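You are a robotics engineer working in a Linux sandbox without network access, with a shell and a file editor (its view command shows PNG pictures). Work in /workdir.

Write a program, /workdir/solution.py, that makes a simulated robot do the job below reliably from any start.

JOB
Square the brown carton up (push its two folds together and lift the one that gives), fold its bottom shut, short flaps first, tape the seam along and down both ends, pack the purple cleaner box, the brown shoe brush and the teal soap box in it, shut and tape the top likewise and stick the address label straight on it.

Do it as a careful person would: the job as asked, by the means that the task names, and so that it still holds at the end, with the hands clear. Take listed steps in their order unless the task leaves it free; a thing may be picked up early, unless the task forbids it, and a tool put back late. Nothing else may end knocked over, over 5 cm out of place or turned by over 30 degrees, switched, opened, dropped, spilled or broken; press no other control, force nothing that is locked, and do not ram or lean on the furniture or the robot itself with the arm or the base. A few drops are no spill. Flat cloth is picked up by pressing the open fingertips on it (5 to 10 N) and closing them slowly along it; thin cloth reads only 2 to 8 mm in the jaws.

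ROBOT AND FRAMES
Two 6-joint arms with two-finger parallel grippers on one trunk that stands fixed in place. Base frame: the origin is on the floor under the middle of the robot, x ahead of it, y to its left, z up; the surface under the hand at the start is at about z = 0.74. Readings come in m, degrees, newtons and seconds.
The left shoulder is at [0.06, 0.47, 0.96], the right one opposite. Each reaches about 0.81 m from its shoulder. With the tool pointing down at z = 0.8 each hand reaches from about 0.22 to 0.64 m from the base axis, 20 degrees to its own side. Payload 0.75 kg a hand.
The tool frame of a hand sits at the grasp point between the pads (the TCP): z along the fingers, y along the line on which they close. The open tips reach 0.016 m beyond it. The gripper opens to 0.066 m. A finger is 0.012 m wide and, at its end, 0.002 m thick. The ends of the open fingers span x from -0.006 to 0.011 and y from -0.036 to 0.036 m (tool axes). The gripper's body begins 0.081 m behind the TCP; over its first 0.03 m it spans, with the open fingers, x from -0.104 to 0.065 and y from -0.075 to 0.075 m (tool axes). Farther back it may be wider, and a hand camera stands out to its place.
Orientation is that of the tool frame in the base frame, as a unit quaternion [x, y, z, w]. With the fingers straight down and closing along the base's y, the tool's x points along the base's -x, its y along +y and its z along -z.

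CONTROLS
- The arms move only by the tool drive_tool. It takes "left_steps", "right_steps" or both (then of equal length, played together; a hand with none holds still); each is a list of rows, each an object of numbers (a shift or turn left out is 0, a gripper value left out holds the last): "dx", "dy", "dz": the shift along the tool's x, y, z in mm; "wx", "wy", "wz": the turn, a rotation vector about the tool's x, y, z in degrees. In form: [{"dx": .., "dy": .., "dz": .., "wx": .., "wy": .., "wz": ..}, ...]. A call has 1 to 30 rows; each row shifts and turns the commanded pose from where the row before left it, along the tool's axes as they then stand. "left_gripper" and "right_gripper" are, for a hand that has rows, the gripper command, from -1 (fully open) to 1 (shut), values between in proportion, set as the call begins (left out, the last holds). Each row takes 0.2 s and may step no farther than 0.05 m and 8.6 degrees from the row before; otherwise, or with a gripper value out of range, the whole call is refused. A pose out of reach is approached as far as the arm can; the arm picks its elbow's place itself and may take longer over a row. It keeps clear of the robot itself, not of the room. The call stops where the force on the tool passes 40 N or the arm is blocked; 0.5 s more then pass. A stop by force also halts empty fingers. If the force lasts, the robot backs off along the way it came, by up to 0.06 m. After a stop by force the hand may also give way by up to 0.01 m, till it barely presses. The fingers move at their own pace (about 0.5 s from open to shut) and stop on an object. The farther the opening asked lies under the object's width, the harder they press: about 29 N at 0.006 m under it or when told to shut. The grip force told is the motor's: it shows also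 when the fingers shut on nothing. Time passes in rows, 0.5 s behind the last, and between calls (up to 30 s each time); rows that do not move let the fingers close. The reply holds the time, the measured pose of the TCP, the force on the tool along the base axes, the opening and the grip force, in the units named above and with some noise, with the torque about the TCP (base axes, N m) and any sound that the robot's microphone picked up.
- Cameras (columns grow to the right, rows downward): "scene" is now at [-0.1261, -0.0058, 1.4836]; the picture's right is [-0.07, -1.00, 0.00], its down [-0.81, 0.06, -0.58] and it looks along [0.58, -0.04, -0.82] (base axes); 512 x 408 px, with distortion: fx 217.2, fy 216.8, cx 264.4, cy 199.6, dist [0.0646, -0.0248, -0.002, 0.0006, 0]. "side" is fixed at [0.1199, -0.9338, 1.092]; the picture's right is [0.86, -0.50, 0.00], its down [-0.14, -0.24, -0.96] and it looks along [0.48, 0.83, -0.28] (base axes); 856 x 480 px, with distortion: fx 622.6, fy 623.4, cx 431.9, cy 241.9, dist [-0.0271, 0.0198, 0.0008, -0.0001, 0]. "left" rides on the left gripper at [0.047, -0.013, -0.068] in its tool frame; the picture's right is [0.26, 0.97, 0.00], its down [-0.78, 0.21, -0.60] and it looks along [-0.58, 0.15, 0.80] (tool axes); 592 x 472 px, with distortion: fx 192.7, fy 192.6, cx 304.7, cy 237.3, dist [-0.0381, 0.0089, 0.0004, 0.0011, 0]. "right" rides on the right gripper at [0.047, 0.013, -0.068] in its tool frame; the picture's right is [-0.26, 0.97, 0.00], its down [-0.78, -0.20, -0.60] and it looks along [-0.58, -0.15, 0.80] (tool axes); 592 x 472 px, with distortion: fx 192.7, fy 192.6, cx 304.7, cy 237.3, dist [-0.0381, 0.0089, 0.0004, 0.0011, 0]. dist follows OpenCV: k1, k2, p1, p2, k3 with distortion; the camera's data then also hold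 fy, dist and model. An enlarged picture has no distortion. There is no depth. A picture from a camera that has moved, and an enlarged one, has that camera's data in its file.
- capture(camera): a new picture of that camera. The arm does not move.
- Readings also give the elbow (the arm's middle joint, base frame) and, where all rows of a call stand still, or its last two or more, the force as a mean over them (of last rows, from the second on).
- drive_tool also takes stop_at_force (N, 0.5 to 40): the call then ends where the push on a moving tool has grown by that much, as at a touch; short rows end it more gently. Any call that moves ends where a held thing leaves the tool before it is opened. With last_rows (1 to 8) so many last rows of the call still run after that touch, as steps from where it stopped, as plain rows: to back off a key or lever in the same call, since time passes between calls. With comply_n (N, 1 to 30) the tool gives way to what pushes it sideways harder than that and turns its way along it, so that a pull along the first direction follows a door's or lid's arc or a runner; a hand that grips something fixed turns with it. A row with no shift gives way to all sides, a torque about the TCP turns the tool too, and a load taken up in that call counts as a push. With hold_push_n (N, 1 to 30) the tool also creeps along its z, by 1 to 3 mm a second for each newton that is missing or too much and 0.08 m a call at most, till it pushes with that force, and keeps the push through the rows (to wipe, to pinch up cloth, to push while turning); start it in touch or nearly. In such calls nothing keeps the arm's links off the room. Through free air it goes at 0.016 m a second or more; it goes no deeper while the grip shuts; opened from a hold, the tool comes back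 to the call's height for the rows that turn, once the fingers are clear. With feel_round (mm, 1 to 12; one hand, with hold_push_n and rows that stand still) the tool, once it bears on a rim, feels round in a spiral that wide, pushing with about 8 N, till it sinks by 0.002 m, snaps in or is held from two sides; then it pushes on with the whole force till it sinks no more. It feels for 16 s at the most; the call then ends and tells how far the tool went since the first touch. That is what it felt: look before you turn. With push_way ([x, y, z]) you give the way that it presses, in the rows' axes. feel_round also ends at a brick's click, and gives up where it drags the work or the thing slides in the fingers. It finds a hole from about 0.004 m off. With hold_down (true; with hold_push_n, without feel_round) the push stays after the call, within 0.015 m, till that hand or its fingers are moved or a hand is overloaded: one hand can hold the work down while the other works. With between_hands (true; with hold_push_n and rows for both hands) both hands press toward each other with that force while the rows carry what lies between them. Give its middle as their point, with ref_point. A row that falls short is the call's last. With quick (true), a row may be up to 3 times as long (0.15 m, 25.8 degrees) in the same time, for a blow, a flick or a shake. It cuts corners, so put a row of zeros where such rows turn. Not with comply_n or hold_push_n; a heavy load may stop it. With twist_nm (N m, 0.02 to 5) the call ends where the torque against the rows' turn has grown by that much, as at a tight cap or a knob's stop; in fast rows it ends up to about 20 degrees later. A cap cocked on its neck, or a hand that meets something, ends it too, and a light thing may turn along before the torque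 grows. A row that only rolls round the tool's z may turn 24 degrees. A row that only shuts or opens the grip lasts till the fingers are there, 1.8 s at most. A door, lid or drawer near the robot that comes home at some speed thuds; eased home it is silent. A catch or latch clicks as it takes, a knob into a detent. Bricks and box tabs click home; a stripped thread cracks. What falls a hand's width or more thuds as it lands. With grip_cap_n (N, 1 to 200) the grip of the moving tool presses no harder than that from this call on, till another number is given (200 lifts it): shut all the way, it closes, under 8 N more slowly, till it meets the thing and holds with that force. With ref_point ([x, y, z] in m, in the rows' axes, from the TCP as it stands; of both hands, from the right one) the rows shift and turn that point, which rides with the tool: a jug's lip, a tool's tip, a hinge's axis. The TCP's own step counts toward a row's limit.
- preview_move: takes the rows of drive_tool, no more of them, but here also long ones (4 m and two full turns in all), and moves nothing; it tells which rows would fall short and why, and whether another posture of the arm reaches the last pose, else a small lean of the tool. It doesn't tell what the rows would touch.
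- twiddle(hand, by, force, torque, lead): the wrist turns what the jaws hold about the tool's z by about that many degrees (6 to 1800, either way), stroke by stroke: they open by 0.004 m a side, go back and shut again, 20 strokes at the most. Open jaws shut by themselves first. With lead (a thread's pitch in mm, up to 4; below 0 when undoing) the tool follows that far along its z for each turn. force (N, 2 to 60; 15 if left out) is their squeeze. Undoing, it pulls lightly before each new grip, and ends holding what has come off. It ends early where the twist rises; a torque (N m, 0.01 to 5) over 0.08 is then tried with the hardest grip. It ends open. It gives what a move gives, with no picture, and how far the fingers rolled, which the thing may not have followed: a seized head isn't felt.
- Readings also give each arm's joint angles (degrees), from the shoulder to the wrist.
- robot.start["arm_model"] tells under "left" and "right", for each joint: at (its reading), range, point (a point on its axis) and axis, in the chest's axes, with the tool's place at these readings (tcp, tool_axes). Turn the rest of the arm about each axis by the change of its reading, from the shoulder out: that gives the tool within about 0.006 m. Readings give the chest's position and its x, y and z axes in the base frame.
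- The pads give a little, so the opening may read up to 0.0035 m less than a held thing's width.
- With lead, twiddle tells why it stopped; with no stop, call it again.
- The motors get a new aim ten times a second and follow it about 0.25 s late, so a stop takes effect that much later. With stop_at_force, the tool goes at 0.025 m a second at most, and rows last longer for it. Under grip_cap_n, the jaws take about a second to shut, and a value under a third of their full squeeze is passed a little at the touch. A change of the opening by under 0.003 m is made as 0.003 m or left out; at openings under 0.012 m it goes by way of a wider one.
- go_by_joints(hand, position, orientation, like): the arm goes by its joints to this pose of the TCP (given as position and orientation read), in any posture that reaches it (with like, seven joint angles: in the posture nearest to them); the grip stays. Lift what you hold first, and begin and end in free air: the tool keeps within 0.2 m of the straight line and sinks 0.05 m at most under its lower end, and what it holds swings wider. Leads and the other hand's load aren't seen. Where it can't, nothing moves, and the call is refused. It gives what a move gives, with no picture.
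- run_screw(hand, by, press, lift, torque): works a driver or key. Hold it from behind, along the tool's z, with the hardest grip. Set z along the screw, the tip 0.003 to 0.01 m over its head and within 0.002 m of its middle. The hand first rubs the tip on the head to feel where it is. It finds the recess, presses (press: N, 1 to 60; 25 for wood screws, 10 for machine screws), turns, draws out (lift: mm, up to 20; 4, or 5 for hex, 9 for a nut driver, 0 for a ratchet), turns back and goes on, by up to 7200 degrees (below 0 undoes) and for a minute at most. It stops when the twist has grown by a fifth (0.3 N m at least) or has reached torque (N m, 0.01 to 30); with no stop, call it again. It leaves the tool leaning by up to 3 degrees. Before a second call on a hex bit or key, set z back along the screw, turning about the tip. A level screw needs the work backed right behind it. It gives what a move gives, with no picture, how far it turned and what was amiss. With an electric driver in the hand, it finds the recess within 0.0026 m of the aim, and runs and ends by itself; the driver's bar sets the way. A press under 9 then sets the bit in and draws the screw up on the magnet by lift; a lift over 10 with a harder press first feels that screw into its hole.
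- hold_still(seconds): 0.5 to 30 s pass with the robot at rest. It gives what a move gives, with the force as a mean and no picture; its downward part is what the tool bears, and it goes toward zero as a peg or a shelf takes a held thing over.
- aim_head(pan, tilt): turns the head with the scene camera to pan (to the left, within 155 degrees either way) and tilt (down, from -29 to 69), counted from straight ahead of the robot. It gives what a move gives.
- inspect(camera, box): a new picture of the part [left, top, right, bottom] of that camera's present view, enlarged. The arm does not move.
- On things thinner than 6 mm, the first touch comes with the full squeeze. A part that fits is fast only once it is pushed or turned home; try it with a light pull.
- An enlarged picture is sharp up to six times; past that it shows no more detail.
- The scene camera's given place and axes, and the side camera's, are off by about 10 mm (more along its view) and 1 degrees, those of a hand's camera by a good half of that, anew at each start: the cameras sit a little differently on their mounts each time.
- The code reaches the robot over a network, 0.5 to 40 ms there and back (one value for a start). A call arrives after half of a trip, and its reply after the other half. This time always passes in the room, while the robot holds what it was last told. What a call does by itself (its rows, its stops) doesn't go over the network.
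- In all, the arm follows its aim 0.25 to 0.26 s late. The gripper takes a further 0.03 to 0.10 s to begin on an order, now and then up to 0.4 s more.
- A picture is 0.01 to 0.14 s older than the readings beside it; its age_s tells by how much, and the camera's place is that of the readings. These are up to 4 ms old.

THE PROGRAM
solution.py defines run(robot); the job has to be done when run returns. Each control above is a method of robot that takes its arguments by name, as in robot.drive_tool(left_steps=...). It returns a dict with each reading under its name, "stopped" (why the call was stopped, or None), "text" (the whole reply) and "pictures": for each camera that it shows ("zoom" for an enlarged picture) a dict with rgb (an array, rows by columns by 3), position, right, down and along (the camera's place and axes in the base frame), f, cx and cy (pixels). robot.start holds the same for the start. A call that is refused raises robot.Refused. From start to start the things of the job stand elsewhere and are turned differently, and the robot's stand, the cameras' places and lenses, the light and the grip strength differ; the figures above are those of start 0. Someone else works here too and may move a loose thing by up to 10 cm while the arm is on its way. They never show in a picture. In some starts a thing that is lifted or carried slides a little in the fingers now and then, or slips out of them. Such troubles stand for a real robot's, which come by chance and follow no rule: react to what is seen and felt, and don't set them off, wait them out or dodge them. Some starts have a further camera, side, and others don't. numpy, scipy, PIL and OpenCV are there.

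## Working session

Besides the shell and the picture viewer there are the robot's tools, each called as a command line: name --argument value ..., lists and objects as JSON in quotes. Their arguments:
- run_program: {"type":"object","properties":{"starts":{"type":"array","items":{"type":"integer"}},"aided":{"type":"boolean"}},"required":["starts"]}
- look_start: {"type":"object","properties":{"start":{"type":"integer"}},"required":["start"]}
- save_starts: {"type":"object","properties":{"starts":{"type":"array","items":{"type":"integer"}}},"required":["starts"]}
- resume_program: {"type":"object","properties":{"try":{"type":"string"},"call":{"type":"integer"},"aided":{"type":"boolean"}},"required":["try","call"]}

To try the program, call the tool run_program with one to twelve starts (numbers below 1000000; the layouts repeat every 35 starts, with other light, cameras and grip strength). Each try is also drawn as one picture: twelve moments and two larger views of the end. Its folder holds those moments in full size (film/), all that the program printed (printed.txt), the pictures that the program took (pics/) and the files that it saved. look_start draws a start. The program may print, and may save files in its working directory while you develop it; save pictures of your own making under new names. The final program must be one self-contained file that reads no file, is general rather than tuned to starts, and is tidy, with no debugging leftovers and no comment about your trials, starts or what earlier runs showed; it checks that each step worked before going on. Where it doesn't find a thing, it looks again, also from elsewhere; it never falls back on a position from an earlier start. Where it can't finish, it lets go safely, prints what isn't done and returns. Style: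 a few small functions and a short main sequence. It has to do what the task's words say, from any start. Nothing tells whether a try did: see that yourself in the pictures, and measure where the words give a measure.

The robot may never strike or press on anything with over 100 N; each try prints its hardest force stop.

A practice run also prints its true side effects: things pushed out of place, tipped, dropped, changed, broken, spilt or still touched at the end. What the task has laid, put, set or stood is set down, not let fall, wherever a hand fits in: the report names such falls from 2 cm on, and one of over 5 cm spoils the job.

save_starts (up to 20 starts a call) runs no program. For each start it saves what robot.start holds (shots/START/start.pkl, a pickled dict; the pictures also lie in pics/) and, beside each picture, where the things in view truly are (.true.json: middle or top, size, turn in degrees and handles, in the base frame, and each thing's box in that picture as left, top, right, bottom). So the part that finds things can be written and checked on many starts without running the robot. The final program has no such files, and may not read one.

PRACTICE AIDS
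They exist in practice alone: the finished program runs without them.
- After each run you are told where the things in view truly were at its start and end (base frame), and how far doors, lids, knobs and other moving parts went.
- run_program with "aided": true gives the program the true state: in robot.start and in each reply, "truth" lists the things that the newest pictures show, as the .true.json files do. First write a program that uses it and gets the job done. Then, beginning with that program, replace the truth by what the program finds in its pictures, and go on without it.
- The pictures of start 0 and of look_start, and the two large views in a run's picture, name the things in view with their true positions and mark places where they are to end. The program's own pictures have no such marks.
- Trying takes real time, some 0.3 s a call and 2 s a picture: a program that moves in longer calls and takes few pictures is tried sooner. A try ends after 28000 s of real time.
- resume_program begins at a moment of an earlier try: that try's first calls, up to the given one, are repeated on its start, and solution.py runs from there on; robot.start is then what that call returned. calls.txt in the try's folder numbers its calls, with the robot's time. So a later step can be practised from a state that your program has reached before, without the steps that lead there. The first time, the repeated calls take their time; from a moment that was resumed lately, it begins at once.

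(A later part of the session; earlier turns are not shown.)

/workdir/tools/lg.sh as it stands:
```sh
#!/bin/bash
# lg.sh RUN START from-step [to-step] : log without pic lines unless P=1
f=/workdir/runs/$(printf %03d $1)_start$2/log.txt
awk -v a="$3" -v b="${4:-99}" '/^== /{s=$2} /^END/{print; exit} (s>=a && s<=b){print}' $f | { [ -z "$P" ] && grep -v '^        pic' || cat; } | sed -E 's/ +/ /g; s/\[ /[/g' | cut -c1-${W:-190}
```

```bash
cd /workdir; cat src/j_fold.py src/k_tape.py src/l_label.py src/m_main.py
```

```text
# ------------------------------------------------------------------ folding, turning and opening the flaps

SHORT, LONG = {LEFT: "near", RIGHT: "far"}, {LEFT: "left", RIGHT: "right"}


def cradle(box, flap, angle, radius, off, tilt):
    """The upper of two open fingers on a flap; the lower one is outside the wall."""
    point, inward = box.on_flap(flap, angle, radius, off)
    x = np.cross(UP, inward)
    return by_tip(point - (inward * cos(tilt) + UP * sin(tilt)) * OPEN / 2, frame(tilted(inward, tilt), -x * np.sign(x[0])))


def outward(box, waypoint, by, flaps=LONG):
    """A waypoint with each hand shifted away from its flap's side of the carton."""
    return {hand: shifted(pose, -box.on_flap(flaps[hand], 0, 0, 0)[1] * by) for hand, pose in waypoint.items()}


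def creasing(box, angle):
    radius, off, tilt = (np.interp(angle, (0, 60, 90, 120, 152), values) for values in (
        (.052, .045, .042, .045, .054), (.005, .005, .001, -.003, -.014), (40, 37, 35, 31, 27)))
    return both(lambda hand: cradle(box, SHORT[hand], angle, radius, off, tilt))


def crease_bottom(job):
    """Folds both short flaps far into the carton at once, so that they stay shut and it does not tip."""
    rig = job.rig
    rig.move(outward(job.carton, rig.poses(), .05, SHORT), jaws=dict.fromkeys(SIDE, OPEN))
    box = job.approach(job.carton, lambda b: raised(outward(b, creasing(b, -15), .025, SHORT), .06))
    rig.move(creasing(box, -15), settle=True)
    rig.move(*(creasing(box, angle) for angle in np.linspace(0, 152, 9)), step=.015)
    jammed = max(map(rig.lag, SIDE)) > .03
    rig.wait(9)
    out = creasing(box, 90)
    rig.move(creasing(box, 130), creasing(box, 100), raised(out, .03), raised(outward(box, out, .04, SHORT), .14),
             step=.03)
    job.find_carton(replace(box, near=95, far=95))
    if jammed:
        raise Failed("the short flaps did not fold in")


def on_long_flaps(box):
    """Both hands pinching the upright long flaps from above."""
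    u = heading(box.yaw)[0]
    return {LEFT: by_tip(box.at(-.05, .077, box.middle + .096), frame(tilted(u, 32), -u)),
            RIGHT: by_tip(box.at(.05, -.077, box.middle + .096), frame(-UP, u))}


def turn_to_work(job):
    """Carries the carton to the work spot and turns its seam to where the gun can follow it."""
    rig, spot = job.rig, work_spot(job, legs=True)
    if job.find_carton().is_at(spot, .015, 7):
        return
    box = job.approach(job.carton, lambda b: raised(on_long_flaps(b), .06), jaws=dict.fromkeys(SIDE, .04), settle=True)
    rig.move(on_long_flaps(box), step=.02, settle=True)
    rig.take(SIDE, .001, .014)
    job.put_back = lambda: rig.move(raised(rig.poses(), -.015), step=.006)
    rig.move(*(raised(on_long_flaps(box.toward(spot, part)), .018) for part in np.linspace(0, 1, 8)), step=.025,
             settle=True)
    rig.move(raised(on_long_flaps(spot), .001), step=.006)
    job.put_back = None
    rig.grip(dict.fromkeys(SIDE, .04))
    rig.move(raised(on_long_flaps(spot), .06), step=.025)
    if not job.find_carton(box.toward(spot, 1)).is_at(spot, .025, 10):
        raise Failed("the carton is not at the work spot")


def folding(box, angle, hands=SIDE, radius=None):
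    """The hands on the long flaps; at 90 and beyond they hold them shut."""
    radius = radius or np.interp(angle, (20, 60, 90), (.058, .05, .044))
    off = np.interp(angle, (90, 100), (.005, -.012))
    return {hand: cradle(box, LONG[hand], min(angle, 90), radius, off, np.interp(angle, (0, 70), (45, 38)))
            for hand in hands}


def hold_shut(job, box):
    """Presses both long flaps shut; then the left hand makes room for the gun, and the right one leaves."""
    rig = job.rig
    rig.move(folding(box, 75), folding(box, 90), folding(box, 100), step=.01)
    if max(map(rig.lag, SIDE)) > .026:
        raise Failed("the long flaps do not shut")
    rig.wait(5)
    rig.move(pushing(folding(box, 91, [LEFT], .034), -17 * UP), step=.006)
    rig.move(folding(box, 70, [RIGHT]), folding(box, 30, [RIGHT], .09), backed(folding(box, 30, [RIGHT], .09), .06))
    job.find_carton(replace(box, near=90, far=90, left=90, right=50))


def shut_long_flaps(job):
    """Folds the long flaps over short ones that stay down by themselves."""
    rig = job.rig
    rig.move(outward(job.carton, rig.poses(), .05), jaws=dict.fromkeys(SIDE, OPEN))
    box = job.approach(job.carton, lambda b: folding(b, -30, radius=.15))
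    rig.move(folding(box, -18), settle=True)
    rig.move(*(folding(box, angle) for angle in (5, 20, 40, 60)), step=.013)
    hold_shut(job, box)


def spit(box, height, angle, half):
    """Both open hands end-on against the long walls, with the carton turned over by this angle."""
    w = heading(box.yaw)[1]
    middle = box.at(z=TABLE + height) - turn(-w * angle) @ UP * .016

    def pose(hand):
        x = turn(-w * (angle + 15 * SIDE[hand])) @ UP
        lean = 11 * x[2]
        return by_tip(middle + SIDE[hand] * w * half, frame(-SIDE[hand] * w * cos(lean) - x * sin(lean), x))

    return both(pose)


def squeezing(box, height, angle):
    w, touching = heading(box.yaw)[1], spit(box, height, angle, .079)
    return both(lambda hand: pushing(touching, -SIDE[hand] * w * 15)[hand])


def turn_over(job):
    """Squeezes the carton between the hands and rolls it onto its taped bottom."""
    if not job.carton.legs:
        return
    rig, spot, height = job.rig, work_spot(job, legs=False), job.carton.middle - TABLE
    box = job.approach(job.carton, lambda b: spit(b, height + .1, 0, .115), jaws=dict.fromkeys(SIDE, OPEN))
    rig.move(spit(box, height, 0, .1), settle=True)
    rig.move(squeezing(box, height, 0), step=.006)
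    angles = np.linspace(0, 180, 13)
    heights = np.interp(angles, (0, 25, 110, 145, 180), (.145, .195, .195, .16, .09))
    rig.move(*(squeezing(box.toward(spot, min(1, angle / 70)), height, angle) for angle, height in zip(angles, heights)),
             step=.02)
    job.carton = spot
    with suppress(Stopped):
        rig.move(squeezing(spot, .072, 180), step=.015)
        rig.move(squeezing(spot, .056, 180), step=.004)
    rig.move(spit(spot, .056, 180, .092), spit(spot, .13, 180, .098), spit(spot, .2, 180, .12), step=.025)
    job.find_carton(spot)


def spreading(box, angle):
    def pose(hand):
        point, inward = box.on_flap(LONG[hand], angle, .05, np.interp(angle, (-50, 0), (-.006, -.036)))
        return by_tip(point - SIDE[hand] * heading(box.yaw)[0] * .02, frame(tilted(inward, 20), inward))

    return both(pose)


def open_top(job):
    """Bends both long top flaps outward, to let the hand in."""
    rig = job.rig
    box = job.approach(job.carton, lambda b: raised(spreading(b, 0), .07), jaws=dict.fromkeys(SIDE, 0))
    rig.move(spreading(box, 0), settle=True)
    rig.move(*(spreading(box, angle) for angle in np.linspace(0, -95, 8)), step=.018)
    rig.wait(3)
    rig.move(spreading(box, -60), raised(spreading(box, -50), .12))
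    rig.swing({RIGHT: (vec(.3, box.y - .3, 1.0), DOWN)})
    box = job.find_carton(replace(box, left=-45, right=-45))
    if max(box.left, box.right) > -25:
        raise Failed("the long flaps did not stay open")


def on_short_flaps(box, angle):
    """The shut fingers on the short top flaps, each hand leaning to its own side."""
    w, off = heading(box.yaw)[1], np.interp(angle, (60, 115), (.005, -.002))

    def pose(hand, tilt, off):
        point, inward = box.on_flap(SHORT[hand], angle, .052, off)
        x = SIDE[hand] * w
        return leaning(hand, by_tip(point, frame(tilted(inward, tilt) * cos(20) - x * sin(20), x)))

    return {LEFT: pose(LEFT, np.interp(angle, (0, 90), (35, 28)), off),
            RIGHT: pose(RIGHT, 0, off + np.interp(angle, (0, 60), (.008, 0)))}


def crease_top(job):
    rig = job.rig
    box = job.approach(job.carton, lambda b: raised(outward(b, on_short_flaps(b, -15), .02, SHORT), .06),
                       jaws=dict.fromkeys(SIDE, 0))
    rig.move(on_short_flaps(box, -15), settle=True)
    rig.move(*(on_short_flaps(box, angle) for angle in np.linspace(0, 115, 7)), step=.015)
    rig.wait(6)
    rig.move(on_short_flaps(box, 90), raised(on_short_flaps(box, 80), .06), step=.03)
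    box = job.find_carton(replace(box, near=68, far=68))
    if min(box.near, box.far) < 35:
        raise Failed("the short flaps did not fold in")


def wedge(box):
    """The open right hand holding both short top flaps down: one with its far tip, one with its near finger."""
    u, w = heading(box.yaw)
    R = turn(u * 8) @ frame(tilted(u, 28), w)
    pose = by_tip(box.at(.055, -.025, box.middle + .044) - R[:, 1] * np.sign(R[:, 1] @ u) * OPEN / 2, R)
    return {RIGHT: rolled_within(RIGHT, pose, -163, 0)}


def shut_top(job):
    """Folds the left long flap over the short ones while they are held down, then the right one."""
    rig, box = job.rig, job.find_carton()
    if box.left > 0:
        return shut_long_flaps(job)
    rig.move(outward(box, outward(box, raised(rig.poses(), .02), .04), .02, SHORT))
    rig.swing(folding(box, -55, [LEFT], .17), jaws={LEFT: OPEN})
    box = job.approach(box, lambda b: raised(wedge(b), .07), jaws={RIGHT: OPEN})
    rig.move(folding(box, -72, [LEFT], .11) | raised(wedge(box), .04), settle=True)
    rig.move(raised(wedge(box), -.006), step=.008)
    rig.move(*(folding(box, angle, [LEFT]) for angle in (-60, -40, -20, 0, 20, 40, 55)), step=.016)
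    rig.move(*(outward(box, backed(wedge(box), back), out) for back, out in ((.06, .01), (.13, .05))), step=.025)
    rig.swing(folding(box, -45, [RIGHT], .17))
    rig.move(folding(box, -72, [RIGHT], .11))
    rig.move(*(folding(box, angle, [RIGHT]) for angle in (-60, -40, -20, 0, 20, 40, 55)), step=.02)
    hold_shut(job, box)


# ------------------------------------------------------------------ taping

def on_handle(gun, angle=0, reach=ROLLER[0] - GUN_GRIP[0]):
    """The right hand on the gun's handle, with the handle raised by this angle about the nose."""
    grip = GUN_GRIP + vec(ROLLER[0] - GUN_GRIP[0] - reach * cos(angle), 0, GUN_HEIGHT + reach * sin(angle))
    return {RIGHT: rolled_within(RIGHT, (gun.place(grip), rot_z(gun.yaw) @ rot_x(180)), -167, 167)}


def rolling(box, held, along, height, lean, across=0.0):
    """The right hand's pose with the roller at this place over the top, and the handle leant toward the robot."""
    u, w = heading(box.yaw)
    nose = tilted(u, lean)
    R = np.column_stack([nose, np.cross(-w, nose), -w]) @ held[1].T
    return box.at(along, across, box.top + height) - R @ held[0], R


def see_gun(job):
    if not job.rig.holds():
        raise Failed("the tape gun has slipped out")
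    return held_gun(job.eyes.from_hand(RIGHT), job.rig.pose(RIGHT))


def take_gun(job):
    rig = job.rig
    gun = job.gun = job.approach(job.gun, lambda g: raised(on_handle(g), .15), jaws={RIGHT: .055})
    rig.swing(raised(on_handle(gun), .12))
    rig.move(raised(on_handle(gun), .04), settle=True)
    rig.move(on_handle(gun), step=.015, settle=True)
    rig.take([RIGHT], .016, .03)
    job.put_back = lambda: lay_gun_down(job)
    rig.move(*(on_handle(gun, angle) for angle in (15, 30, 45)), raised(on_handle(gun, 40), .1), step=.025)


def lay_gun_down(job):
    """Sets the gun's nose where it lay, and lowers the handle about it."""
    rig, place = job.rig, job.gun_place
    job.put_back, job.gun = None, place
    rig.swing(raised(on_handle(place, 40), .07), see_gun(job)[0])
    ahead, _, below = see_gun(job)[0]
    angle, reach = math.degrees(math.atan2(below, ahead)), math.hypot(ahead, below)
    rig.move(raised(on_handle(place, angle, reach), .03), settle=True)
    with suppress(Stopped):
        rig.move(*(raised(on_handle(place, angle * part, reach), .003) for part in (1, .5, 0)), step=.01)
    rig.grip({RIGHT: .055})
    rig.move(raised(on_handle(place, 0, reach), .16), step=.03)


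class Strip:
    """Leads the roller over a shut carton, from its far end toward the robot."""

    def __init__(self, job):
        self.job, self.rig, self.held = job, job.rig, see_gun(job)

    def pose(self, along, height, lean, across=0.0):
        """The handle leans more than asked where the reach calls for it."""
        for more in range(0, 20, 2):
            pose = rolling(self.job.carton, self.held, along, height, lean + more, across)
            if along < 0 or np.linalg.norm(to_wrist(RIGHT, pose)) < .597:
                break
        return {RIGHT: leaning(RIGHT, pose, .599)}

    def roll(self, *places, step=.007, settle=False):
        """Returns whether tape was heard to come off the roll."""
        self.rig.heard.clear()
        self.rig.move(*(self.pose(*place) for place in places), step=step, settle=settle)
        return "rip" in self.rig.heard

    def line_up(self):
        pose = self.rig.pose(RIGHT)
        self.held = lined_up(self.job.eyes.look(pose[0] + pose[1] @ self.held[0] * .3, .22), pose, self.held)

    def hover(self, *place):
        """Brings the roller to a place in free air, and makes up for how the gun has shifted in the jaws."""
        self.rig.swing(self.pose(*place), self.held[0])
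        self.held = see_gun(self.job)
        self.line_up()
        self.roll(place, step=.03, settle=True)

    def tack(self):
        """Shuts the right flap with the roller and holds both flaps with a short piece, torn off upward."""
        self.hover(.045, .13, 0, -.02)
        self.hover(.045, .075, 0, -.017)
        stuck = self.roll((.045, .04, 0, -.015), (.045, -.01, 0, -.008), (-.005, -.01, 0, -.006), step=.008)
        self.roll((0, .15, 0), step=.025)
        return stuck

    def far_end(self, deeper):
        self.hover(.15, .06, 0)
        self.roll((.147, -.035, -4), step=.035, settle=True)
        stuck = self.roll((.093 - deeper, -.035, -8), (.093 - deeper, -.008, -8))
        self.roll((.116, .002, -5), (.116, .03, 0))
        self.job.find_carton()
        return stuck

    def seam(self):
        """The arm gives way sideways as it presses; that is measured and made up for as the roller goes."""
        self.hover(.098, .035, 0)
        give, w = .006, heading(self.job.carton.yaw)[1]
        for along in np.linspace(.098, -.1, 5):
            self.roll((along, -.009, 0, -give), step=.008)
            self.line_up()
            (p, R), (goal, aimed) = self.rig.pose(RIGHT), self.rig.goal(RIGHT)
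            give = np.clip((p - goal + (R - aimed) @ self.held[0]) @ w, 0, .012)
        self.roll((-.1, .03, 0), step=.012)

    def near_end(self, deeper):
        self.hover(-.11, .04, 68)
        self.roll((-.14, .02, 68), (-.14, -.008, 68), step=.01)
        self.roll((-.098 + deeper, -.006, 70))
        self.roll((-.15, -.006, 70), step=.012)

    def tear_off(self):
        """Draws the tape over the blade, and takes the gun out of the head camera's way."""
        self.rig.move(raised({RIGHT: self.rig.goal(RIGHT)}, .14), step=.025)
        self.held = see_gun(self.job)
        self.rig.swing(self.pose(0, .15, 0, -.16), self.held[0])
        self.held = see_gun(self.job)


def bare_places(job):
    """Which of the seam and the near end show no tape: it is redder than the card beside it."""
    box = job.carton
    view = job.eyes.look(box.at(z=box.top), .2)
    redness = np.where(view.light > .15, view.hue[..., 0], np.nan)

    def shows(along, height, *acrosses):
        return view.sample(redness, np.array([box.at(along, across, box.top + height) for across in acrosses]))

    def bare(along, height):
        card = np.nanmedian(np.append(shows(along, height, -.06, -.05, .05, .06), HUES[CARD][0]))
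        return np.median(shows(along, height, -.007, -.004, .004, .007)) < card + .05

    places = {"seam": [(along, 0) for along in np.linspace(-.096, .096, 17)], "near end": [(-.114, -.02)]}
    return {name for name, points in places.items() if any(bare(*point) for point in points)}


def tape(job):
    """Tapes the seam and both ends of the carton, which the left hand holds."""
    rig = job.rig
    take_gun(job)
    job.find_carton()
    strip = Strip(job)
    if not (strip.tack() or strip.tack()):
        raise Failed("the tape does not take")
    job.find_carton(replace(job.carton, right=90))
    bare = {"far end", "seam", "near end"}
    for deeper in (0, .004, .008, .012):
        if "far end" in bare and strip.far_end(deeper):
            bare.remove("far end")
        if "seam" in bare:
            strip.seam()
        if "near end" in bare:
            strip.near_end(deeper)
        strip.tear_off()
        job.find_carton()
        bare = bare & {"far end"} | bare_places(job)
        if not bare:
            break
    lay_gun_down(job)
    lifted = raised({LEFT: rig.pose(LEFT)}, .02)
    rig.move(lifted, raised(backed(lifted, .07), .02), step=.02)
    if bare:
        raise Failed("no tape on the " + " and the ".join(sorted(bare)))


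# ------------------------------------------------------------------ the label

PINCHED = .037                              # from the label's middle to the fingertips


def label_pinch(label, dip=24, z=None):
    """The left fingers above and below the label's near edge, coming from the left and dipping with the label."""
    along, across = heading(label.yaw)
    R = turn(across * dip) @ frame(heading(label.yaw - 45)[0], heading(label.yaw - 135)[0])
    return by_tip(label.at(-PINCHED, 0, z or TABLE + label.size[2]), R)


def take_label(job):
    rig = job.rig
    rig.jump(LEFT, shifted(label_pinch(job.label), vec(-.08, .08, .2)), flipped=True)
    label = job.label = job.approach(job.label, lambda l: raised(backed({LEFT: label_pinch(l)}, .06), .09),
                                     jaws={LEFT: .024}, flipped=True)
    pinch, back = {LEFT: label_pinch(label)}, -heading(label.yaw)[0]
    rig.move(backed(pinch, .035), settle=True)
    rig.move(pinch, step=.008, settle=True)
    rig.grip({LEFT: 0})
    rig.move(raised(pinch, back * .03 + UP * .012), raised(pinch, back * .07 + UP * .07), step=.01)
    rig.move(raised(pinch, back * .08 + UP * .19))


def laying(spot, height):
    """The hand on the arc by which the label, free end first, comes down on its place."""
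    forward_by = .011 + .06 - math.sqrt(.06 ** 2 - min(height, .048) ** 2)
    pose = label_pinch(spot, 58, TABLE + spot.size[2] + .017 + height)
    return {LEFT: shifted(pose, heading(spot.yaw)[0] * forward_by)}


def dabbing(spot, along, height):
    u, w = heading(spot.yaw)
    return {RIGHT: leaning(RIGHT, by_tip(spot.at(along, 0, TABLE + spot.size[2] + height), frame(tilted(w, 22), -u)))}


def label_spot(box):
    return Label(*box.at(0, -.04)[:2], box.yaw, (.09, .06, box.top - TABLE))


def lay_label(job):
    """Lays the label on the top, beside the seam and along it; the right hand holds it while the left one leaves."""
    rig = job.rig
    rig.swing(laying(label_spot(job.carton), .16))
    box = job.approach(job.carton, lambda b: laying(label_spot(b), .11) | backed(dabbing(label_spot(b), .04, 0), .14),
                       jaws={RIGHT: 0})
    spot = job.label = label_spot(box)
    rig.move(laying(spot, .065), settle=True)
    rig.move(*(laying(spot, height) for height in (.048, .04, .03, .02, .01, 0)), step=.006)
    rig.move(dabbing(spot, .03, .015), settle=True)
    with suppress(Stopped):
        rig.move(pushing(dabbing(spot, .03, -.002), -8 * UP), step=.005)
    rig.grip({LEFT: .012})
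    rig.move(backed(laying(spot, 0), .04), step=.008)
    rig.move(raised(backed(laying(spot, 0), .1), heading(box.yaw)[1] * .15 + UP * .05) | dabbing(spot, .03, .015))


def press_label(job):
    rig, spot = job.rig, job.label
    for along in (0, -.03, .03):
        rig.move(dabbing(spot, along, .015), step=.02)
        rig.move(pushing(dabbing(spot, along, -.002), -8 * UP), dabbing(spot, along, .015), step=.007)
    rig.move(backed(dabbing(spot, .03, .05), .16))
    if not job.eyes.find(spot).is_at(spot, .04, 8):
        raise Failed("the label is not straight on the top")


# ------------------------------------------------------------------ the job

TRIES = 4


def let_go(job):
    """Sets down what the hands hold, and takes them out of the way."""
    rig = job.rig
    put_back, job.put_back = job.put_back, None
    moves = [put_back] if put_back and rig.holds() else []
    moves += [lambda: rig.grip({hand: min(rig.width(hand) + .03, OPEN) * (rig.width(hand) > .002) for hand in SIDE}),
              lambda: rig.move(backed(rig.poses(), .04), step=.02),
              lambda: rig.move({hand: leaning(hand, (vec(*p[:2], max(p[2], 1.03)), R)) for hand, (p, R) in rig.poses().items()}),
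              lambda: rig.jump(LEFT, READY[LEFT]), lambda: rig.jump(RIGHT, READY[RIGHT])]
    for move in moves:
        try:
            move()
        except (Failed, job.robot.Refused) as trouble:
            print(f"While letting go: {trouble}")


def attempt(job, step, *arguments):
    """Does a step, with a few more tries if it fails."""
    for _ in range(TRIES):
        try:
            return step(job, *arguments)
        except (Failed, job.robot.Refused) as trouble:
            print(f"{step.__name__}: {trouble}")
            let_go(job)
    raise GaveUp


def seal_bottom(job):
    shut_long_flaps(job)
    tape(job)


def seal_top(job):
    shut_top(job)
    tape(job)


STEPS = [("look the table over", survey), ("clear the work place", clear_table),
         ("square the carton up", square_up), ("stand it on its top flaps", stand_up),
         ("fold the short bottom flaps", crease_bottom), ("turn it to the gun", turn_to_work),
         ("shut and tape the bottom", seal_bottom), ("turn it over", turn_over), ("open the top", open_top),
         *((f"pack the {name}", pack, name) for name in PACKING),
         ("fold the short top flaps", crease_top), ("shut and tape the top", seal_top),
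         ("take the label", take_label), ("stick it on", lay_label), ("press it down", press_label)]


def run(robot):
    job = Job(robot)
    for number, (_, step, *arguments) in enumerate(STEPS):
        try:
            attempt(job, step, *arguments)
        except GaveUp:
            print("Not done: " + "; ".join(name for name, *_ in STEPS[number:]))
            return
    let_go(job)
```

```bash
cd /workdir/tools; ./lg.sh 81 6 6 6 | cut -c1-220 | head -120
```

```text
== 6 seal_bottom after call 185 t=247.2 real 272
 186 248.4 shut_long_flaps:3 d3 L[2 1 4] w66 F18 R[2 0 1] w66 F21 
 187 254.0 shut_long_flaps:4 d25 L[1 3 -1] w66 F26 R[1 0 0] w66 F13 
 find pic63 shut_long_flaps:4 carton (0.454 -0.072 -19) left2 right-4 err[4 1 0] | c[0.45 -0.073 0.861] yaw-19.3 uz0.00 vz-1.00 th90 lb96 rb96 0.1s
 189 255.4 shut_long_flaps:5 d4 L[0 1 1] w66 F5 R[0 0 0] w66 F9 
 190 257.7 shut_long_flaps:6 d9 L[10 7 8] w66 F21 R[4 -1 7] w66 F14 
 191 259.8 hold_shut:3 d7 L[2 -2 16] w66 F11 R[5 4 15] w66 F15 
 192 265.3 hold_shut:6 h0 
 193 267.4 hold_shut:7 d8 L[0 -17 38] w66 F35 
 194 269.1 hold_shut:8 d6 R[1 -1 0] w66 F13 
 find pic64 hold_shut:9 carton (0.458 -0.058 -17) right56 err[1 -3 0] | c[0.457 -0.055 0.861] yaw-18.8 uz0.00 vz-1.00 th89 bb91 bt9 fb53 lb96 rb99 0.1s
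 196 273.9 take_gun:2 d20 R[0 -1 0] w55 F17 
 find pic65 take_gun:2 tape gun (0.578 -0.497 24) err[-1 4] 1 z0.769 tilt0 0.1s
 198 274.9 take_gun:3 d2 R[0 -2 0] w55 F5 
 199 276.0 take_gun:4 d3 R[0 -2 0] w55 F5 
 200 276.7 take_gun:4 d1 R[0 0 -2] w55 F6 
 201 278.0 take_gun:5 d4 R[0 2 -1] w55 F5 
 202 278.8 take_gun:5 d1 R[-1 1 -3] w55 F15 
 203 279.5 take_gun:5 d1 R[-2 0 -3] w55 F8 
 204 280.8 take_gun:6 d3 R[-2 -1 -2] w22 F6 
 205 283.5 take_gun:8 d11 R[-3 -3 -8] w22 F12 
 find pic66 tape:4 carton (0.458 -0.056 -17) right56 err[1 -3 0] | c[0.458 -0.053 0.861] yaw-18.7 uz0.00 vz-1.00 th89 bb91 bt11 fb53 lb96 rb99 0.1s
 gun cap4 sag50 skew-2 roller[0.136 0.029 0.133] [-1 -3 6]
 208 290.5 tack:2 d30 R[140 -198 -79] w22 F10 
 209 294.0 tack:2 d15 R[2 2 -10] w22 F28 
 gun cap5 sag47 skew-1 roller[0.142 0.031 0.128] [0 -2 7]
 line pic67 [44 -17 118] -1 > [44 -21 118] -3 TRUE[45 -22 111] -2 lean17
 212 295.2 tack:2 d2 R[3 1 -10] w22 F33 
 213 295.9 tack:2 d1 R[1 0 -4] w22 F10 
 214 296.6 tack:2 d1 R[1 1 3] w22 F12 
 215 297.8 tack:3 d3 R[3 0 -4] w22 F24 
 gun cap6 sag48 skew-1 roller[0.14 0.033 0.127] [-1 -3 9]
 line pic68 [45 -13 73] 2 > [45 -16 73] -0 TRUE[46 -18 64] 0 lean7
 218 299.0 tack:3 d2 R[2 0 -4] w22 F3 
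 219 299.7 tack:3 d1 R[3 1 -9] w22 F28 
 220 300.4 tack:3 d1 R[0 0 -1] w22 F34 
 221 305.1 tack:4 d21 R[-4 -2 29] w22 F23 heard: rip 
 222 307.3 tack:5 d8 R[-6 -1 7] w22 F29 heard: rip 
 find pic69 tape:8 carton (0.461 -0.054 -17) err[2 -3 0] | c[0.458 -0.051 0.861] yaw-18.6 uz0.00 vz-1.00 th89 bb91 bt12 fb53 lb97 rb100 0.1s
 224 309.1 far_end:1 d6 R[-2 -1 -2] w22 F28 
 gun cap7 sag43 skew1 roller[0.149 0.037 0.117] [-1 -2 7]
 line pic70 [150 0 56] 1 > [150 -4 56] -1 TRUE[153 -2 49] -0 lean18
 227 310.3 far_end:1 d2 R[0 0 -6] w22 F35 
 228 311.0 far_end:1 d1 R[0 0 -6] w22 F19 
 229 311.7 far_end:1 d1 R[-1 -2 6] w22 F4 
 230 313.0 far_end:2 d4 R[-1 1 7] w22 F32 
 231 313.7 far_end:2 d1 R[0 1 1] w22 F26 
 232 315.9 far_end:3 d10 R[19 -9 -34] w22 F18 heard: rip stopped in row 9 (right hand): at 40 N
!! seal_bottom: stopped in row 9 (right hand): the force on the tool passed its limit at 40 N
 gun cap8 sag47 skew-3 roller[0.145 0.024 0.125] [1 -2 9]
 234 321.4 lay_gun_down:4 d30 R[113 113 -23] w22 F4 heard: snap stopped in row 24 (right hand): at 40 N
!! While letting go: stopped in row 24 (right hand): the force on the tool passed its limit a
 235 322.9 let_go:11 d3 L[1 -13 43] w66 F20 R[1 1 5] w52 F18 
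 236 324.4 let_go:11 d5 L[1 -5 55] w66 F7 R[2 1 2] w52 F29 
 237 325.7 let_go:11 d4 L[-4 6 55] w66 F7 R[0 1 3] w52 F7 
 238 327.7 let_go:11 g0 L[-207 254 3] w66 F12 
 239 329.9 let_go:11 g0 R[-404 52 5] w52 F12 
 240 331.2 shut_long_flaps:3 d3 L[-2 2 1] w66 F11 R[-1 2 -1] w66 F11 
 241 333.9 shut_long_flaps:4 d11 L[0 2 -2] w66 F22 R[0 0 -2] w66 F11 
 find pic71 shut_long_flaps:4 carton (0.458 -0.063 -17) err[6 -2 0] | c[0.452 -0.061 0.861] yaw-18.8 uz0.00 vz-1.00 th87 bb54 fb53 lb96 rb97 0.1s
 243 335.5 shut_long_flaps:5 d4 L[0 0 -1] w66 F6 R[1 1 1] w66 F7 
 244 337.9 shut_long_flaps:6 d9 L[1 0 0] w66 F26 R[1 0 0] w66 F14 
 245 339.9 hold_shut:3 d7 L[0 -3 9] w66 F13 R[3 4 14] w66 F17 
 246 345.4 hold_shut:6 h0 
 247 347.5 hold_shut:7 d8 L[-1 -18 37] w66 F24 
 248 349.3 hold_shut:8 d6 R[0 -2 -1] w66 F15 
 find pic72 hold_shut:9 carton (0.458 -0.051 -17) right60 err[0 -4 1] | c[0.458 -0.047 0.86 ] yaw-18.6 uz-0.00 vz-1.00 th87 bb90 bt12 fb53 lb96 rb96 0.1s
 250 354.4 take_gun:2 d21 R[-2 -1 -1] w55 F17 
 FIND FAILED pic74 Gun(x=0.5783258860626602, y=-0.49655306872265986, yaw=23.625, size=(0, 0, 0), colours=(4, 5), name='tape gun') | c[0.459 -0.045 0.86 ] yaw-18.6 uz0.00 vz-1.00 th88 bb90 bt
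!! seal_bottom: the tape gun is not to be seen
 255 356.9 let_go:11 d3 L[2 -10 37] w66 F21 R[-2 -1 -1] w66 F1 
 256 358.4 let_go:11 d5 L[0 1 1] w66 F7 R[-1 -2 0] w66 F8 
 257 359.7 let_go:11 d4 L[0 2 0] w66 F6 R[-1 -3 -2] w66 F19 
 258 361.8 let_go:11 g0 L[-208 237 3] w66 F12 
 259 364.0 let_go:11 g0 R[-261 173 4] w66 F11 
 260 365.1 shut_long_flaps:3 d3 L[0 0 0] w66 F12 R[0 -1 0] w66 F10 
 261 367.8 shut_long_flaps:4 d11 L[-1 3 -3] w66 F21 R[0 0 -3] w66 F11 
 find pic75 shut_long_flaps:4 carton (0.459 -0.061 -17) right59 err[5 -2 0] | c[0.454 -0.059 0.861] yaw-17.8 uz-0.00 vz-1.00 th87 bb54 fb53 lb96 rb96 0.1s
 263 369.3 shut_long_flaps:5 d4 L[-1 0 -1] w66 F6 R[-1 0 -2] w66 F12 
 264 371.6 shut_long_flaps:6 d9 L[0 0 -1] w66 F24 R[1 -1 0] w66 F14 
 265 373.5 hold_shut:3 d7 L[0 -3 10] w66 F17 R[3 4 14] w66 F16 
 266 379.0 hold_shut:6 h0 
 267 381.1 hold_shut:7 d8 L[-1 -19 37] w66 F34 
 268 382.9 hold_shut:8 d6 R[1 -2 -1] w66 F14 
 find pic76 hold_shut:9 carton (0.458 -0.049 -17) right60 err[0 -4 1] | c[0.458 -0.044 0.86 ] yaw-17.8 uz0.00 vz-1.00 th87 bb90 bt12 fb53 lb96 rb96 0.1s
 270 387.9 take_gun:2 d22 R[-1 -1 -1] w55 F16 
 FIND FAILED pic78 Gun(x=0.5783258860626602, y=-0.49655306872265986, yaw=23.625, size=(0, 0, 0), colours=(4, 5), name='tape gun') | c[0.459 -0.043 0.86 ] yaw-17.8 uz-0.00 vz-1.00 th87 bb90 b
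!! seal_bottom: the tape gun is not to be seen
 275 390.4 let_go:11 d3 L[2 -10 37] w66 F26 R[-1 -2 -1] w66 F1 
 276 391.9 let_go:11 d5 L[0 1 2] w66 F8 R[0 -2 0] w66 F7 
 277 393.4 let_go:11 d4 L[-1 2 2] w66 F6 R[0 -3 0] w66 F22 
 278 395.4 let_go:11 g0 L[-207 235 3] w66 F11 
 279 397.7 let_go:11 g0 R[-262 174 4] w66 F11 
!! Not done: shut and tape the bottom; turn it over; open the top; pack the cleaner box; pack
END 280 397.7 c[0.45 -0.062 0.861] yaw-18.6 uz-0.00 vz-1.00 th87 bb54 fb53 lb96 rb96
```

```bash
cd /workdir/tools; cat lg.sh; cat tail.py; cat build.py; cat sm.py
```

```text
#!/bin/bash
# lg.sh RUN START from-step [to-step] : log without pic lines unless P=1
f=/workdir/runs/$(printf %03d $1)_start$2/log.txt
awk -v a="$3" -v b="${4:-99}" '/^== /{s=$2} /^END/{print; exit} (s>=a && s<=b){print}' $f | { [ -z "$P" ] && grep -v '^        pic' || cat; } | sed -E 's/ +/ /g; s/\[ /[/g' | cut -c1-${W:-190}
# ---- development only: logging, truth, resuming
import sys,pickle,glob,time,traceback,os
np.set_printoptions(precision=3,suppress=True,linewidth=200)
LOG=open('log.txt','a'); DATA=open('data.pkl','ab')
def log(*a): print(*a,file=LOG,flush=True)
def caller(skip=('move','swing','follow','play','grip','take','touch','wait','jump','roll','approach','call','f','find','look','views','from_hand','dev_find','<lambda>','see_gun','find_carton','<genexpr>','<dictcomp>','dev_gun','hover','line_up','dev_line')):
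    f=sys._getframe(1); out=[]
    while f and len(out)<1:
        if f.f_code.co_name not in skip and f.f_code.co_name!='caller': out.append(f'{f.f_code.co_name}:{f.f_lineno-f.f_code.co_firstlineno}')
        f=f.f_back
    return out[0]
def cpose(T):
    th=[t['now'] if 'left' in n or 'right' in n else 180-t['now'] for n,t in T.items() if n.endswith(' wall')]; th=th[0] if th else 90
    e=vec(cos(th),0,sin(th)); n=vec(-sin(th),0,cos(th)); V=vec(0,1,0)
    mid={'front':-.075*e-vec(0,0,.002),'back':.075*e+vec(0,0,.002),'left':vec(-.11,0,0)+.002*n,'right':vec(.11,0,0)-.002*n}; P=[];Q=[]
    for k,m in mid.items():
        w=T.get('brown carton' if k=='front' else f'brown carton {k} wall')
        if w: P.append(m); Q.append(w['centre'])
        for f,s in(('top',1),('bottom',-1)):
            t=T.get(f'brown carton {k} {f} flap')
            if t: P.append(m+V*s*(.046 if k in('front','back') else .042)); Q.append(t['pivot'])
    if len(P)<3: return None
    P,Q=np.array(P),np.array(Q); R=Rotation.align_vectors(Q-Q.mean(0),P-P.mean(0))[0].as_matrix(); return Q.mean(0)-R@P.mean(0),R,th
def carton_text(T):
    c=cpose(T)
    if not c: return '-'
    c,M,th=c; yaw=wrap(math.degrees(math.atan2(M[1,0],M[0,0]))+45,180)-45
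    return f"c{c} yaw{yaw:.1f} uz{M[2,0]:.2f} vz{M[2,1]:.2f} th{th:.0f} "+' '.join(f"{n[13]}{n.split()[3][0]}{t['now']:.0f}" for n,t in sorted(T.items()) if n.endswith(' flap') and abs(t['now'])>4)
NAMES={'cleaner box':'purple cleaner box','shoe brush':'brown shoe brush','soap box':'teal soap box','label':'address label'}
class Spy:
    def __init__(s,robot): s.r=robot; s.start=robot.start; s.Refused=robot.Refused; s.n=0; s.T={}; s.job=None; s.last=robot.start; s.pics=-1; s.hp=0; s.t0=time.time()
    def call(s,name,**k):
        try: r=getattr(s.r,name)(**k)
        except s.Refused as e: log('   REFUSED',name,caller(),e); raise
        s.n+=1; s.last=r if 'time_s' in r else s.last; s.pics+=name=='inspect'; s.hp+=name=='capture'
        if name in('capture','inspect') and 'truth' in r: s.T={t['name']:t for t in r['truth']}
        return r
    def __getattr__(s,name):
        def f(**k):
            r=s.call(name,**k)
            if name in('drive_tool','go_by_joints','hold_still') and s.job:
                rig=s.job.rig; rig.reply=r; who=caller(); hands=[h for h in SIDE if k.get(h+'_steps') or k.get('hand')==h]
                n=len(k.get(hands[0]+'_steps',[])) if hands else 0
                for h in hands: a=rig.arms[h]; pickle.dump((s.n,who,h,name,n,a.joints-a.offset,a.way,a.bias,inverse(h,a.command,a.reading(r)),a.reading(r),r[h+'_contact_force'],r[h+'_ft_torque'],r['stopped']),DATA); DATA.flush()
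                heard=re.findall(r'heard[^\n]*',r['text'])
                log(f"{s.n:4d} {r['time_s']:6.1f} {who:20s} {name[0]}{n:<2d}",*[f"{h[0].upper()}{np.round(1000*(rig.pose(h)[0]-rig.goal(h)[0])).astype(int)} w{1000*rig.width(h):.0f} F{np.linalg.norm(r[h+'_contact_force']):.0f}" for h in hands],*heard,*re.findall(r'out of reach[^\n]*',r['text']),re.sub(r'the force on the tool passed its limit| ?\(the readings.*|; the commanded.*','',r['stopped'] or ''))
                if CONFIG.get('snap')=='all' and who.split(':')[0] not in('calibrate','survey') or who.split(':')[0] in CONFIG.get('snap','').split():
                    if n>1 and getattr(s.job,'carton',None):
                        s.job.eyes.look(s.job.carton.at(z=.83) if 'good' not in who else rig.pose(LEFT)[0],.27); log(f'        pic{s.pics}',carton_text(s.T))
                        if CONFIG.get('side') and 'side' in s.start['pictures']: s.call('capture',camera='side')
            return r
        return f
_find=Eyes.find
def dev_find(self,guess,reach=.3):
    spy=self.robot; t0=time.process_time()
    try: t=_find(self,guess,reach)
    except Failed: log(f'     FIND FAILED pic{spy.pics}',guess,'|',carton_text(spy.T)); raise
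    finally: FINDS.append((spy.pics,guess,locals().get('t'),self.fix,self.whole.white)); pickle.dump([(p,*[None if x is None else (type(x).__name__,vars(x)) for x in(g,f)],a,b) for p,g,f,a,b in FINDS],open('finds.pkl','wb'))
    T=spy.T; txt=f"({t.x:.3f} {t.y:.3f} {t.yaw:.0f})"+''.join(f' {k}{getattr(t,k):.0f}' for k in t.loose)
    if t.name=='carton':
        c=cpose(T)
        if c: txt+=f" err{np.round(1000*((t.centre() if isinstance(t,Sleeve) else t.at(z=t.middle))-c[0])).astype(int)} | "+carton_text(T)
    else:
        k=T.get(NAMES.get(t.name)) or next((v for n,v in T.items() if t.name=='tape gun' and 'gun' in n and 'centre' in v),None)
        if k: txt+=f" err{np.round(1000*(t.at()-k['centre'])[:2]).astype(int)} {wrap(t.yaw-k['yaw']-90*(t.name=='label'),180):.0f} z{k['centre'][2]:.3f} tilt{k['tilt']}"
    log(f'     find pic{spy.pics} {caller()} {t.name}',txt,f'{time.process_time()-t0:.1f}s'); return t
FINDS=[]; Eyes.find=dev_find
_see=see_gun
def dev_gun(job):
    roller,axes=_see(job); p,R=job.rig.pose(RIGHT); k=next((v for n,v in job.robot.T.items() if 'gun' in n and 'centre' in v),None)
    log(f'     gun cap{job.robot.hp} sag{math.degrees(math.asin(axes[2,0])):.0f} skew{math.degrees(math.asin(axes[1,0])):.0f} roller{roller}',np.round(1000*(p+R@(roller-axes@ROLLER)-k['centre'])).astype(int) if k else '')
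    return roller,axes
see_gun=dev_gun
def true_roller(job):
    spy=job.robot; box=job.carton; T=spy.T; k=T.get('red tape gun'); c=cpose(T)
    if not(k and c and 'handles' in k): return None
    yaw=wrap(math.degrees(math.atan2(c[1][1,0],c[1][0,0]))+45,180)-45; ut,wt=heading(yaw); a=unit(vec(*k['centre'])-k['handles'][0])
    n=unit(np.cross(-wt,a)); ang=math.atan2(.0175,.0936); a2=a*math.cos(ang)-n*math.sin(ang); b2=np.cross(-wt,a2)
    r=k['centre']+a2*ROLLER[0]+b2*ROLLER[1]-c[0]-UP*.048
    return vec(r@ut,r@wt,r[2]),math.degrees(math.asin(a2@wt)),math.degrees(math.asin(a2@ut))
_line=Strip.line_up; LINES=[]
def dev_line(self):
    job=self.job; before=self.held; _line(self); spy=job.robot; box=job.carton; u,w=heading(box.yaw); B=np.array([u,w,UP]); p,R=job.rig.pose(RIGHT); t=true_roller(job)
    f=lambda h:f"{np.round(1000*B@(p+R@h[0]-box.at(z=box.top))).astype(int)} {math.degrees(math.asin(R@h[1][:,0]@w)):.0f}"
    log(f'     line pic{spy.pics} {f(before)} > {f(self.held)}',t and f"TRUE{np.round(1000*t[0]).astype(int)} {t[1]:.0f} lean{t[2]:.0f}")
    LINES.append((spy.pics,job.eyes.fix,job.eyes.whole.white,(p,R),before,vars(box),t)); pickle.dump(LINES,open('lines.pkl','wb'))
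Strip.line_up=dev_line
_bare=bare_places
def bare_places(job):
    b=_bare(job); log(f'     bare pic{job.robot.pics}',b); return b
def pack_state(o):
    if isinstance(o,Thing): return ('T',type(o).__name__,dict(vars(o)))
    if isinstance(o,dict): return {k:pack_state(v) for k,v in o.items()}
    return o
def unpack_state(o):
    if isinstance(o,tuple) and len(o)==3 and isinstance(o[0],str) and o[0]=='T': return globals()[o[1]](**o[2])
    if isinstance(o,dict): return {k:unpack_state(v) for k,v in o.items()}
    return o
_print=print
def print(*a,**k):
    _print(*([str(a[0])[:90]] if 'file' not in k else a),**k)
    if 'file' not in k: log('!!',str(a[0])[:90])
TRIES=CONFIG.get('tries',2); _attempt=attempt; STATES=[]
def checkpoint(job,number,name):
        spy=job.robot; spy.job=job; log(f"== {number} {name} after call {spy.n} t={spy.last['time_s']} real {time.time()-spy.t0:.0f}")
        STATES.append(dict(number=number,n=spy.n,pics=spy.pics,t=spy.last['time_s'],pos=spy.last['left_position']+spy.last['right_position'],job=pack_state({k:v for k,v in vars(job).items() if k not in('robot','rig','eyes','put_back')}),
                           arms={h:dict(vars(x)) for h,x in job.rig.arms.items()},eyes=(job.eyes.fix,job.eyes.mount,dict(vars(job.eyes.whole)) if not STATES else None)))
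        pickle.dump(STATES,open('states.pkl','wb'))
def attempt(job,step,*a):
    spy=job.robot; number=next((i for i,s in enumerate(STEPS) if s[1:]==(step,*a)),None)
    if number is not None:
        checkpoint(job,number,step.__name__)
        if number==1: log('fix',job.eyes.fix*vec(1e3,1e3,1e3,1,1,1),*[x.offset for x in job.rig.arms.values()],job.eyes.mount[RIGHT][0],'edge',job.edge)
        if number>CONFIG.get('to',99): raise GaveUp
    return _attempt(job,step,*a)
_run=run
if os.path.exists('/workdir/tools/exp.py') and CONFIG.get('exp'): exec(open('/workdir/tools/exp.py').read())
def run(robot):
    spy=Spy(robot); s=robot.start
    try:
        if s['time_s']==0: return globals()[CONFIG['exp']](Job(spy)) if CONFIG.get('exp') else _run(spy)
        pos=s['left_position']+s['right_position']
        S=[(np.abs(np.subtract(x['pos'],pos)).max()+abs(x['t']-s['time_s'])*1e-4,f,x,X[0]) for f in glob.glob(f"/workdir/runs/{CONFIG.get('src',0):03d}_*/states.pkl") for X in [pickle.load(open(f,'rb'))] for x in X]
        d,f,x,first=min(S,key=lambda k:k[0]); log('state from',f,x['number'],d); spy.n=x['n']
        job=Job.__new__(Job); job.robot=spy; job.rig=Rig(spy); job.put_back=None; vars(job).update(unpack_state(x['job'])); job.gun_place=getattr(job,'gun_place',job.gun)
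        for h,a in job.rig.arms.items(): vars(a).update(x['arms'][h])
        e=job.eyes=Eyes.__new__(Eyes); e.rig,e.robot,e.fix,e.mount=job.rig,spy,*x['eyes'][:2]; e.whole=View.__new__(View); vars(e.whole).update(first['eyes'][2])
        spy.job=job
        if CONFIG.get('exp'): return globals()[CONFIG['exp']](job)
        for number,(_,step,*a) in enumerate(STEPS):
            if number>=x['number']: attempt(job,step,*a)
        let_go(job)
    except GaveUp: pass
    except Exception: log(traceback.format_exc()); _print(traceback.format_exc()[-600:])
    finally:
        if spy.job and spy.job.carton: spy.job.eyes.look(spy.job.carton.at(z=.83),.2); log('END',spy.n,spy.last['time_s'],carton_text(spy.T)); log(*[f"\n    {n}: { {k:v for k,v in t.items() if k not in('box','name')} }" for n,t in spy.T.items() if 'now' not in t])
"""build.py [dev] [k=v ...] -> solution.py"""
import sys,glob
src=''.join(open(f).read() for f in sorted(glob.glob('/workdir/src/[a-y]_*.py')))
if 'dev' in sys.argv:
    src+='\n\nCONFIG=dict(%s)\n'%','.join(a for a in sys.argv[1:] if '=' in a)+open('/workdir/tools/tail.py').read()
open('/workdir/solution.py','w').write(src); compile(src,'solution.py','exec'); print(len(src.splitlines()),'lines')
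"""sm.py RUN : one paragraph a start"""
import sys,glob,re,numpy as np
for d in sorted(glob.glob(f'/workdir/runs/{int(sys.argv[1]):03d}_start*')):
    L=open(d+'/log.txt').read().split('\n'); step=None; out=[]; n=0; edge=''
    for l in L:
        if l.startswith('== '): step=l.split()[1]
        m=re.match(r' *(\d+) +[\d.]+ ',l)
        if m: n=m.group(1)
        if l.startswith('fix'): edge=l.split('edge')[1][:6]
        if l.startswith('!!') and 'Not done' not in l: out.append(f'[{step}@{n}] {l[3:75]}')
        if 'bare pic' in l and 'set()' not in l: out.append(f'[{step}@{n}] '+l.strip())
        if 'Error' in l: out.append(l)
    end=next((l for l in L if l.startswith('END')),''); T={}
    for l in L[L.index(end):] if end else []:
        m=re.match(r' +([^:]+): (\{.*\})',l)
        if m: T[m.group(1)]=eval(m.group(2))
    y=re.search(r'yaw(-?[\d.]+)',end); lab=T.get('address label'); txt=''
    if lab and y:
        c=np.array(re.search(r'c\[(.*?)\]',end).group(1).split(),float); a=np.radians(float(y.group(1))); r=np.array(lab['centre'])-c
        txt=f"label dyaw {(lab['yaw']-float(y.group(1)))%180-90:.0f} at {1e3*(r[0]*np.cos(a)+r[1]*np.sin(a)):.0f},{1e3*(r[1]*np.cos(a)-r[0]*np.sin(a)):.0f} z{lab.get('foot_top_z')}"
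    print(d.split('_')[-1],'edge'+edge,'step',step,'GAVE UP' if any('Not done' in l for l in L) else '',' '.join(end.split()[1:3]),txt)
    for o in out: print('    ',o)
```

```bash
cd /workdir/tools; W=170 ./lg.sh 81 1 6 6 | sed -n '18,75p'
```

```text
 192 269.5 take_gun:5 d4 R[0 1 -1] w55 F6 
 193 270.9 take_gun:6 d3 R[1 0 -1] w22 F8 
 194 273.6 take_gun:8 d11 R[-1 -2 -4] w22 F12 
 find pic64 tape:4 carton (0.359 -0.079 -20) right61 err[0 -2 0] | c[0.359 -0.078 0.861] yaw-21.7 uz0.00 vz-1.00 th88 bb90 bt8 fb53 lb96 rb96 0.1s
 gun cap4 sag49 skew-2 roller[0.135 0.028 0.135] [0 3 1]
 197 280.6 tack:2 d30 R[98 -143 -96] w22 F23 
 198 283.8 tack:2 d13 R[1 1 -7] w22 F12 
 gun cap5 sag48 skew-1 roller[0.139 0.028 0.136] [4 3 1]
 line pic65 [44 -25 122] -3 > [44 -28 122] -4 TRUE[41 -31 122] -4 lean-2
 201 285.1 tack:2 d2 R[3 2 -7] w22 F26 
 202 285.8 tack:2 d1 R[0 -1 0] w22 F25 
 203 287.2 tack:3 d4 R[1 1 -4] w22 F21 
 gun cap6 sag48 skew-1 roller[0.139 0.027 0.136] [4 3 2]
 line pic66 [44 -15 72] 0 > [44 -17 72] -0 TRUE[40 -21 71] -0 lean-1
 206 288.5 tack:3 d2 R[0 -1 -6] w22 F22 
 207 289.2 tack:3 d1 R[0 1 -1] w22 F11 
 208 293.8 tack:4 d20 R[1 -1 20] w22 F17 heard: rip 
 209 295.9 tack:5 d8 R[1 -1 -3] w22 F28 heard: rip 
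 find pic67 tape:8 carton (0.362 -0.079 -20) err[2 -2 0] | c[0.36 -0.077 0.861] yaw-21.8 uz0.00 vz-1.00 th88 bb91 bt9 fb53 lb96 rb97 0.1s
 211 297.8 far_end:1 d6 R[3 -1 -4] w22 F30 
 gun cap7 sag42 skew2 roller[0.149 0.035 0.122] [5 4 1]
 line pic68 [146 -15 60] -6 > [146 -13 60] -5 TRUE[146 -13 58] -4 lean-3
 214 299.1 far_end:1 d2 R[3 0 -5] w22 F27 
 215 299.8 far_end:1 d1 R[0 -2 1] w22 F29 
 216 300.5 far_end:1 d1 R[0 0 1] w22 F4 
 217 302.1 far_end:2 d5 R[-2 0 -1] w22 F4 
 218 302.8 far_end:2 d1 R[-1 0 -2] w22 F8 
 219 303.7 far_end:2 d1 R[0 0 -4] w22 F23 
 220 306.5 far_end:3 d11 R[6 -7 -4] w22 F14 heard: rip, rip 
 221 309.0 far_end:4 d10 R[0 1 0] w22 F9 
 find pic69 far_end:5 carton (0.362 -0.079 -21) err[2 -3 0] | c[0.36 -0.076 0.861] yaw-21.9 uz-0.00 vz-1.00 th88 bb91 bt9 fb53 lb96 rb97 0.3s
 223 310.3 seam:2 d2 R[2 2 -5] w22 F21 
 gun cap8 sag45 skew-2 roller[0.145 0.025 0.133] [6 4 1]
 line pic70 [109 9 26] 2 > [109 8 26] 2 TRUE[106 0 25] 1 lean2
 226 311.6 seam:2 d2 R[1 0 -7] w22 F23 
 227 312.3 seam:2 d1 R[1 0 -3] w22 F12 
 228 313.1 seam:2 d1 R[1 0 -3] w22 F13 
 229 315.0 seam:5 d7 R[-1 -1 19] w22 F19 
 line pic71 [100 1 9] 2 > [100 3 10] 3 TRUE[96 -1 10] 3 lean-1
 231 317.2 seam:5 d8 R[1 -1 18] w22 F18 
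 line pic72 [52 1 9] 2 > [52 2 9] 3 TRUE[46 -3 10] 2 lean-1
 233 319.4 seam:5 d8 R[1 1 19] w22 F15 heard: snap 
 line pic73 [1 3 10] 3 > [1 3 10] 3 TRUE[-4 -3 10] 2 lean-1
 235 321.6 seam:5 d8 R[0 0 19] w22 F16 
 line pic74 [-49 0 9] 3 > [-49 0 9] 3 TRUE[-53 -7 10] 2 lean-1
 237 323.9 seam:5 d8 R[1 1 19] w22 F15 
 line pic75 [-99 1 9] 3 > [-99 0 9] 3 TRUE[-105 -4 10] 3 lean-2
 239 325.5 seam:9 d5 R[-2 1 2] w22 F18 
 240 328.8 near_end:1 d14 R[1 0 -5] w22 F2 
 gun cap9 sag46 skew0 roller[0.142 0.031 0.133] [1 1 4]
 line pic76 [-117 -2 24] -1 > [-117 -5 24] -1 TRUE[-114 -7 21] -0 lean64
 243 330.2 near_end:1 d2 R[0 0 -6] w22 F1 
 244 330.9 near_end:1 d1 R[1 1 -2] w22 F16 
 245 331.7 near_end:1 d1 R[-1 0 -2] w22 F15 
 246 333.9 near_end:2 d8 R[-1 1 1] w22 F3 
 247 335.8 near_end:3 d7 R[-12 4 5] w23 F23 
 248 337.6 near_end:4 d6 R[-1 -1 2] w23 F17 
 249 339.5 tear_off:2 d7 R[-1 -1 1] w23 F11 
```

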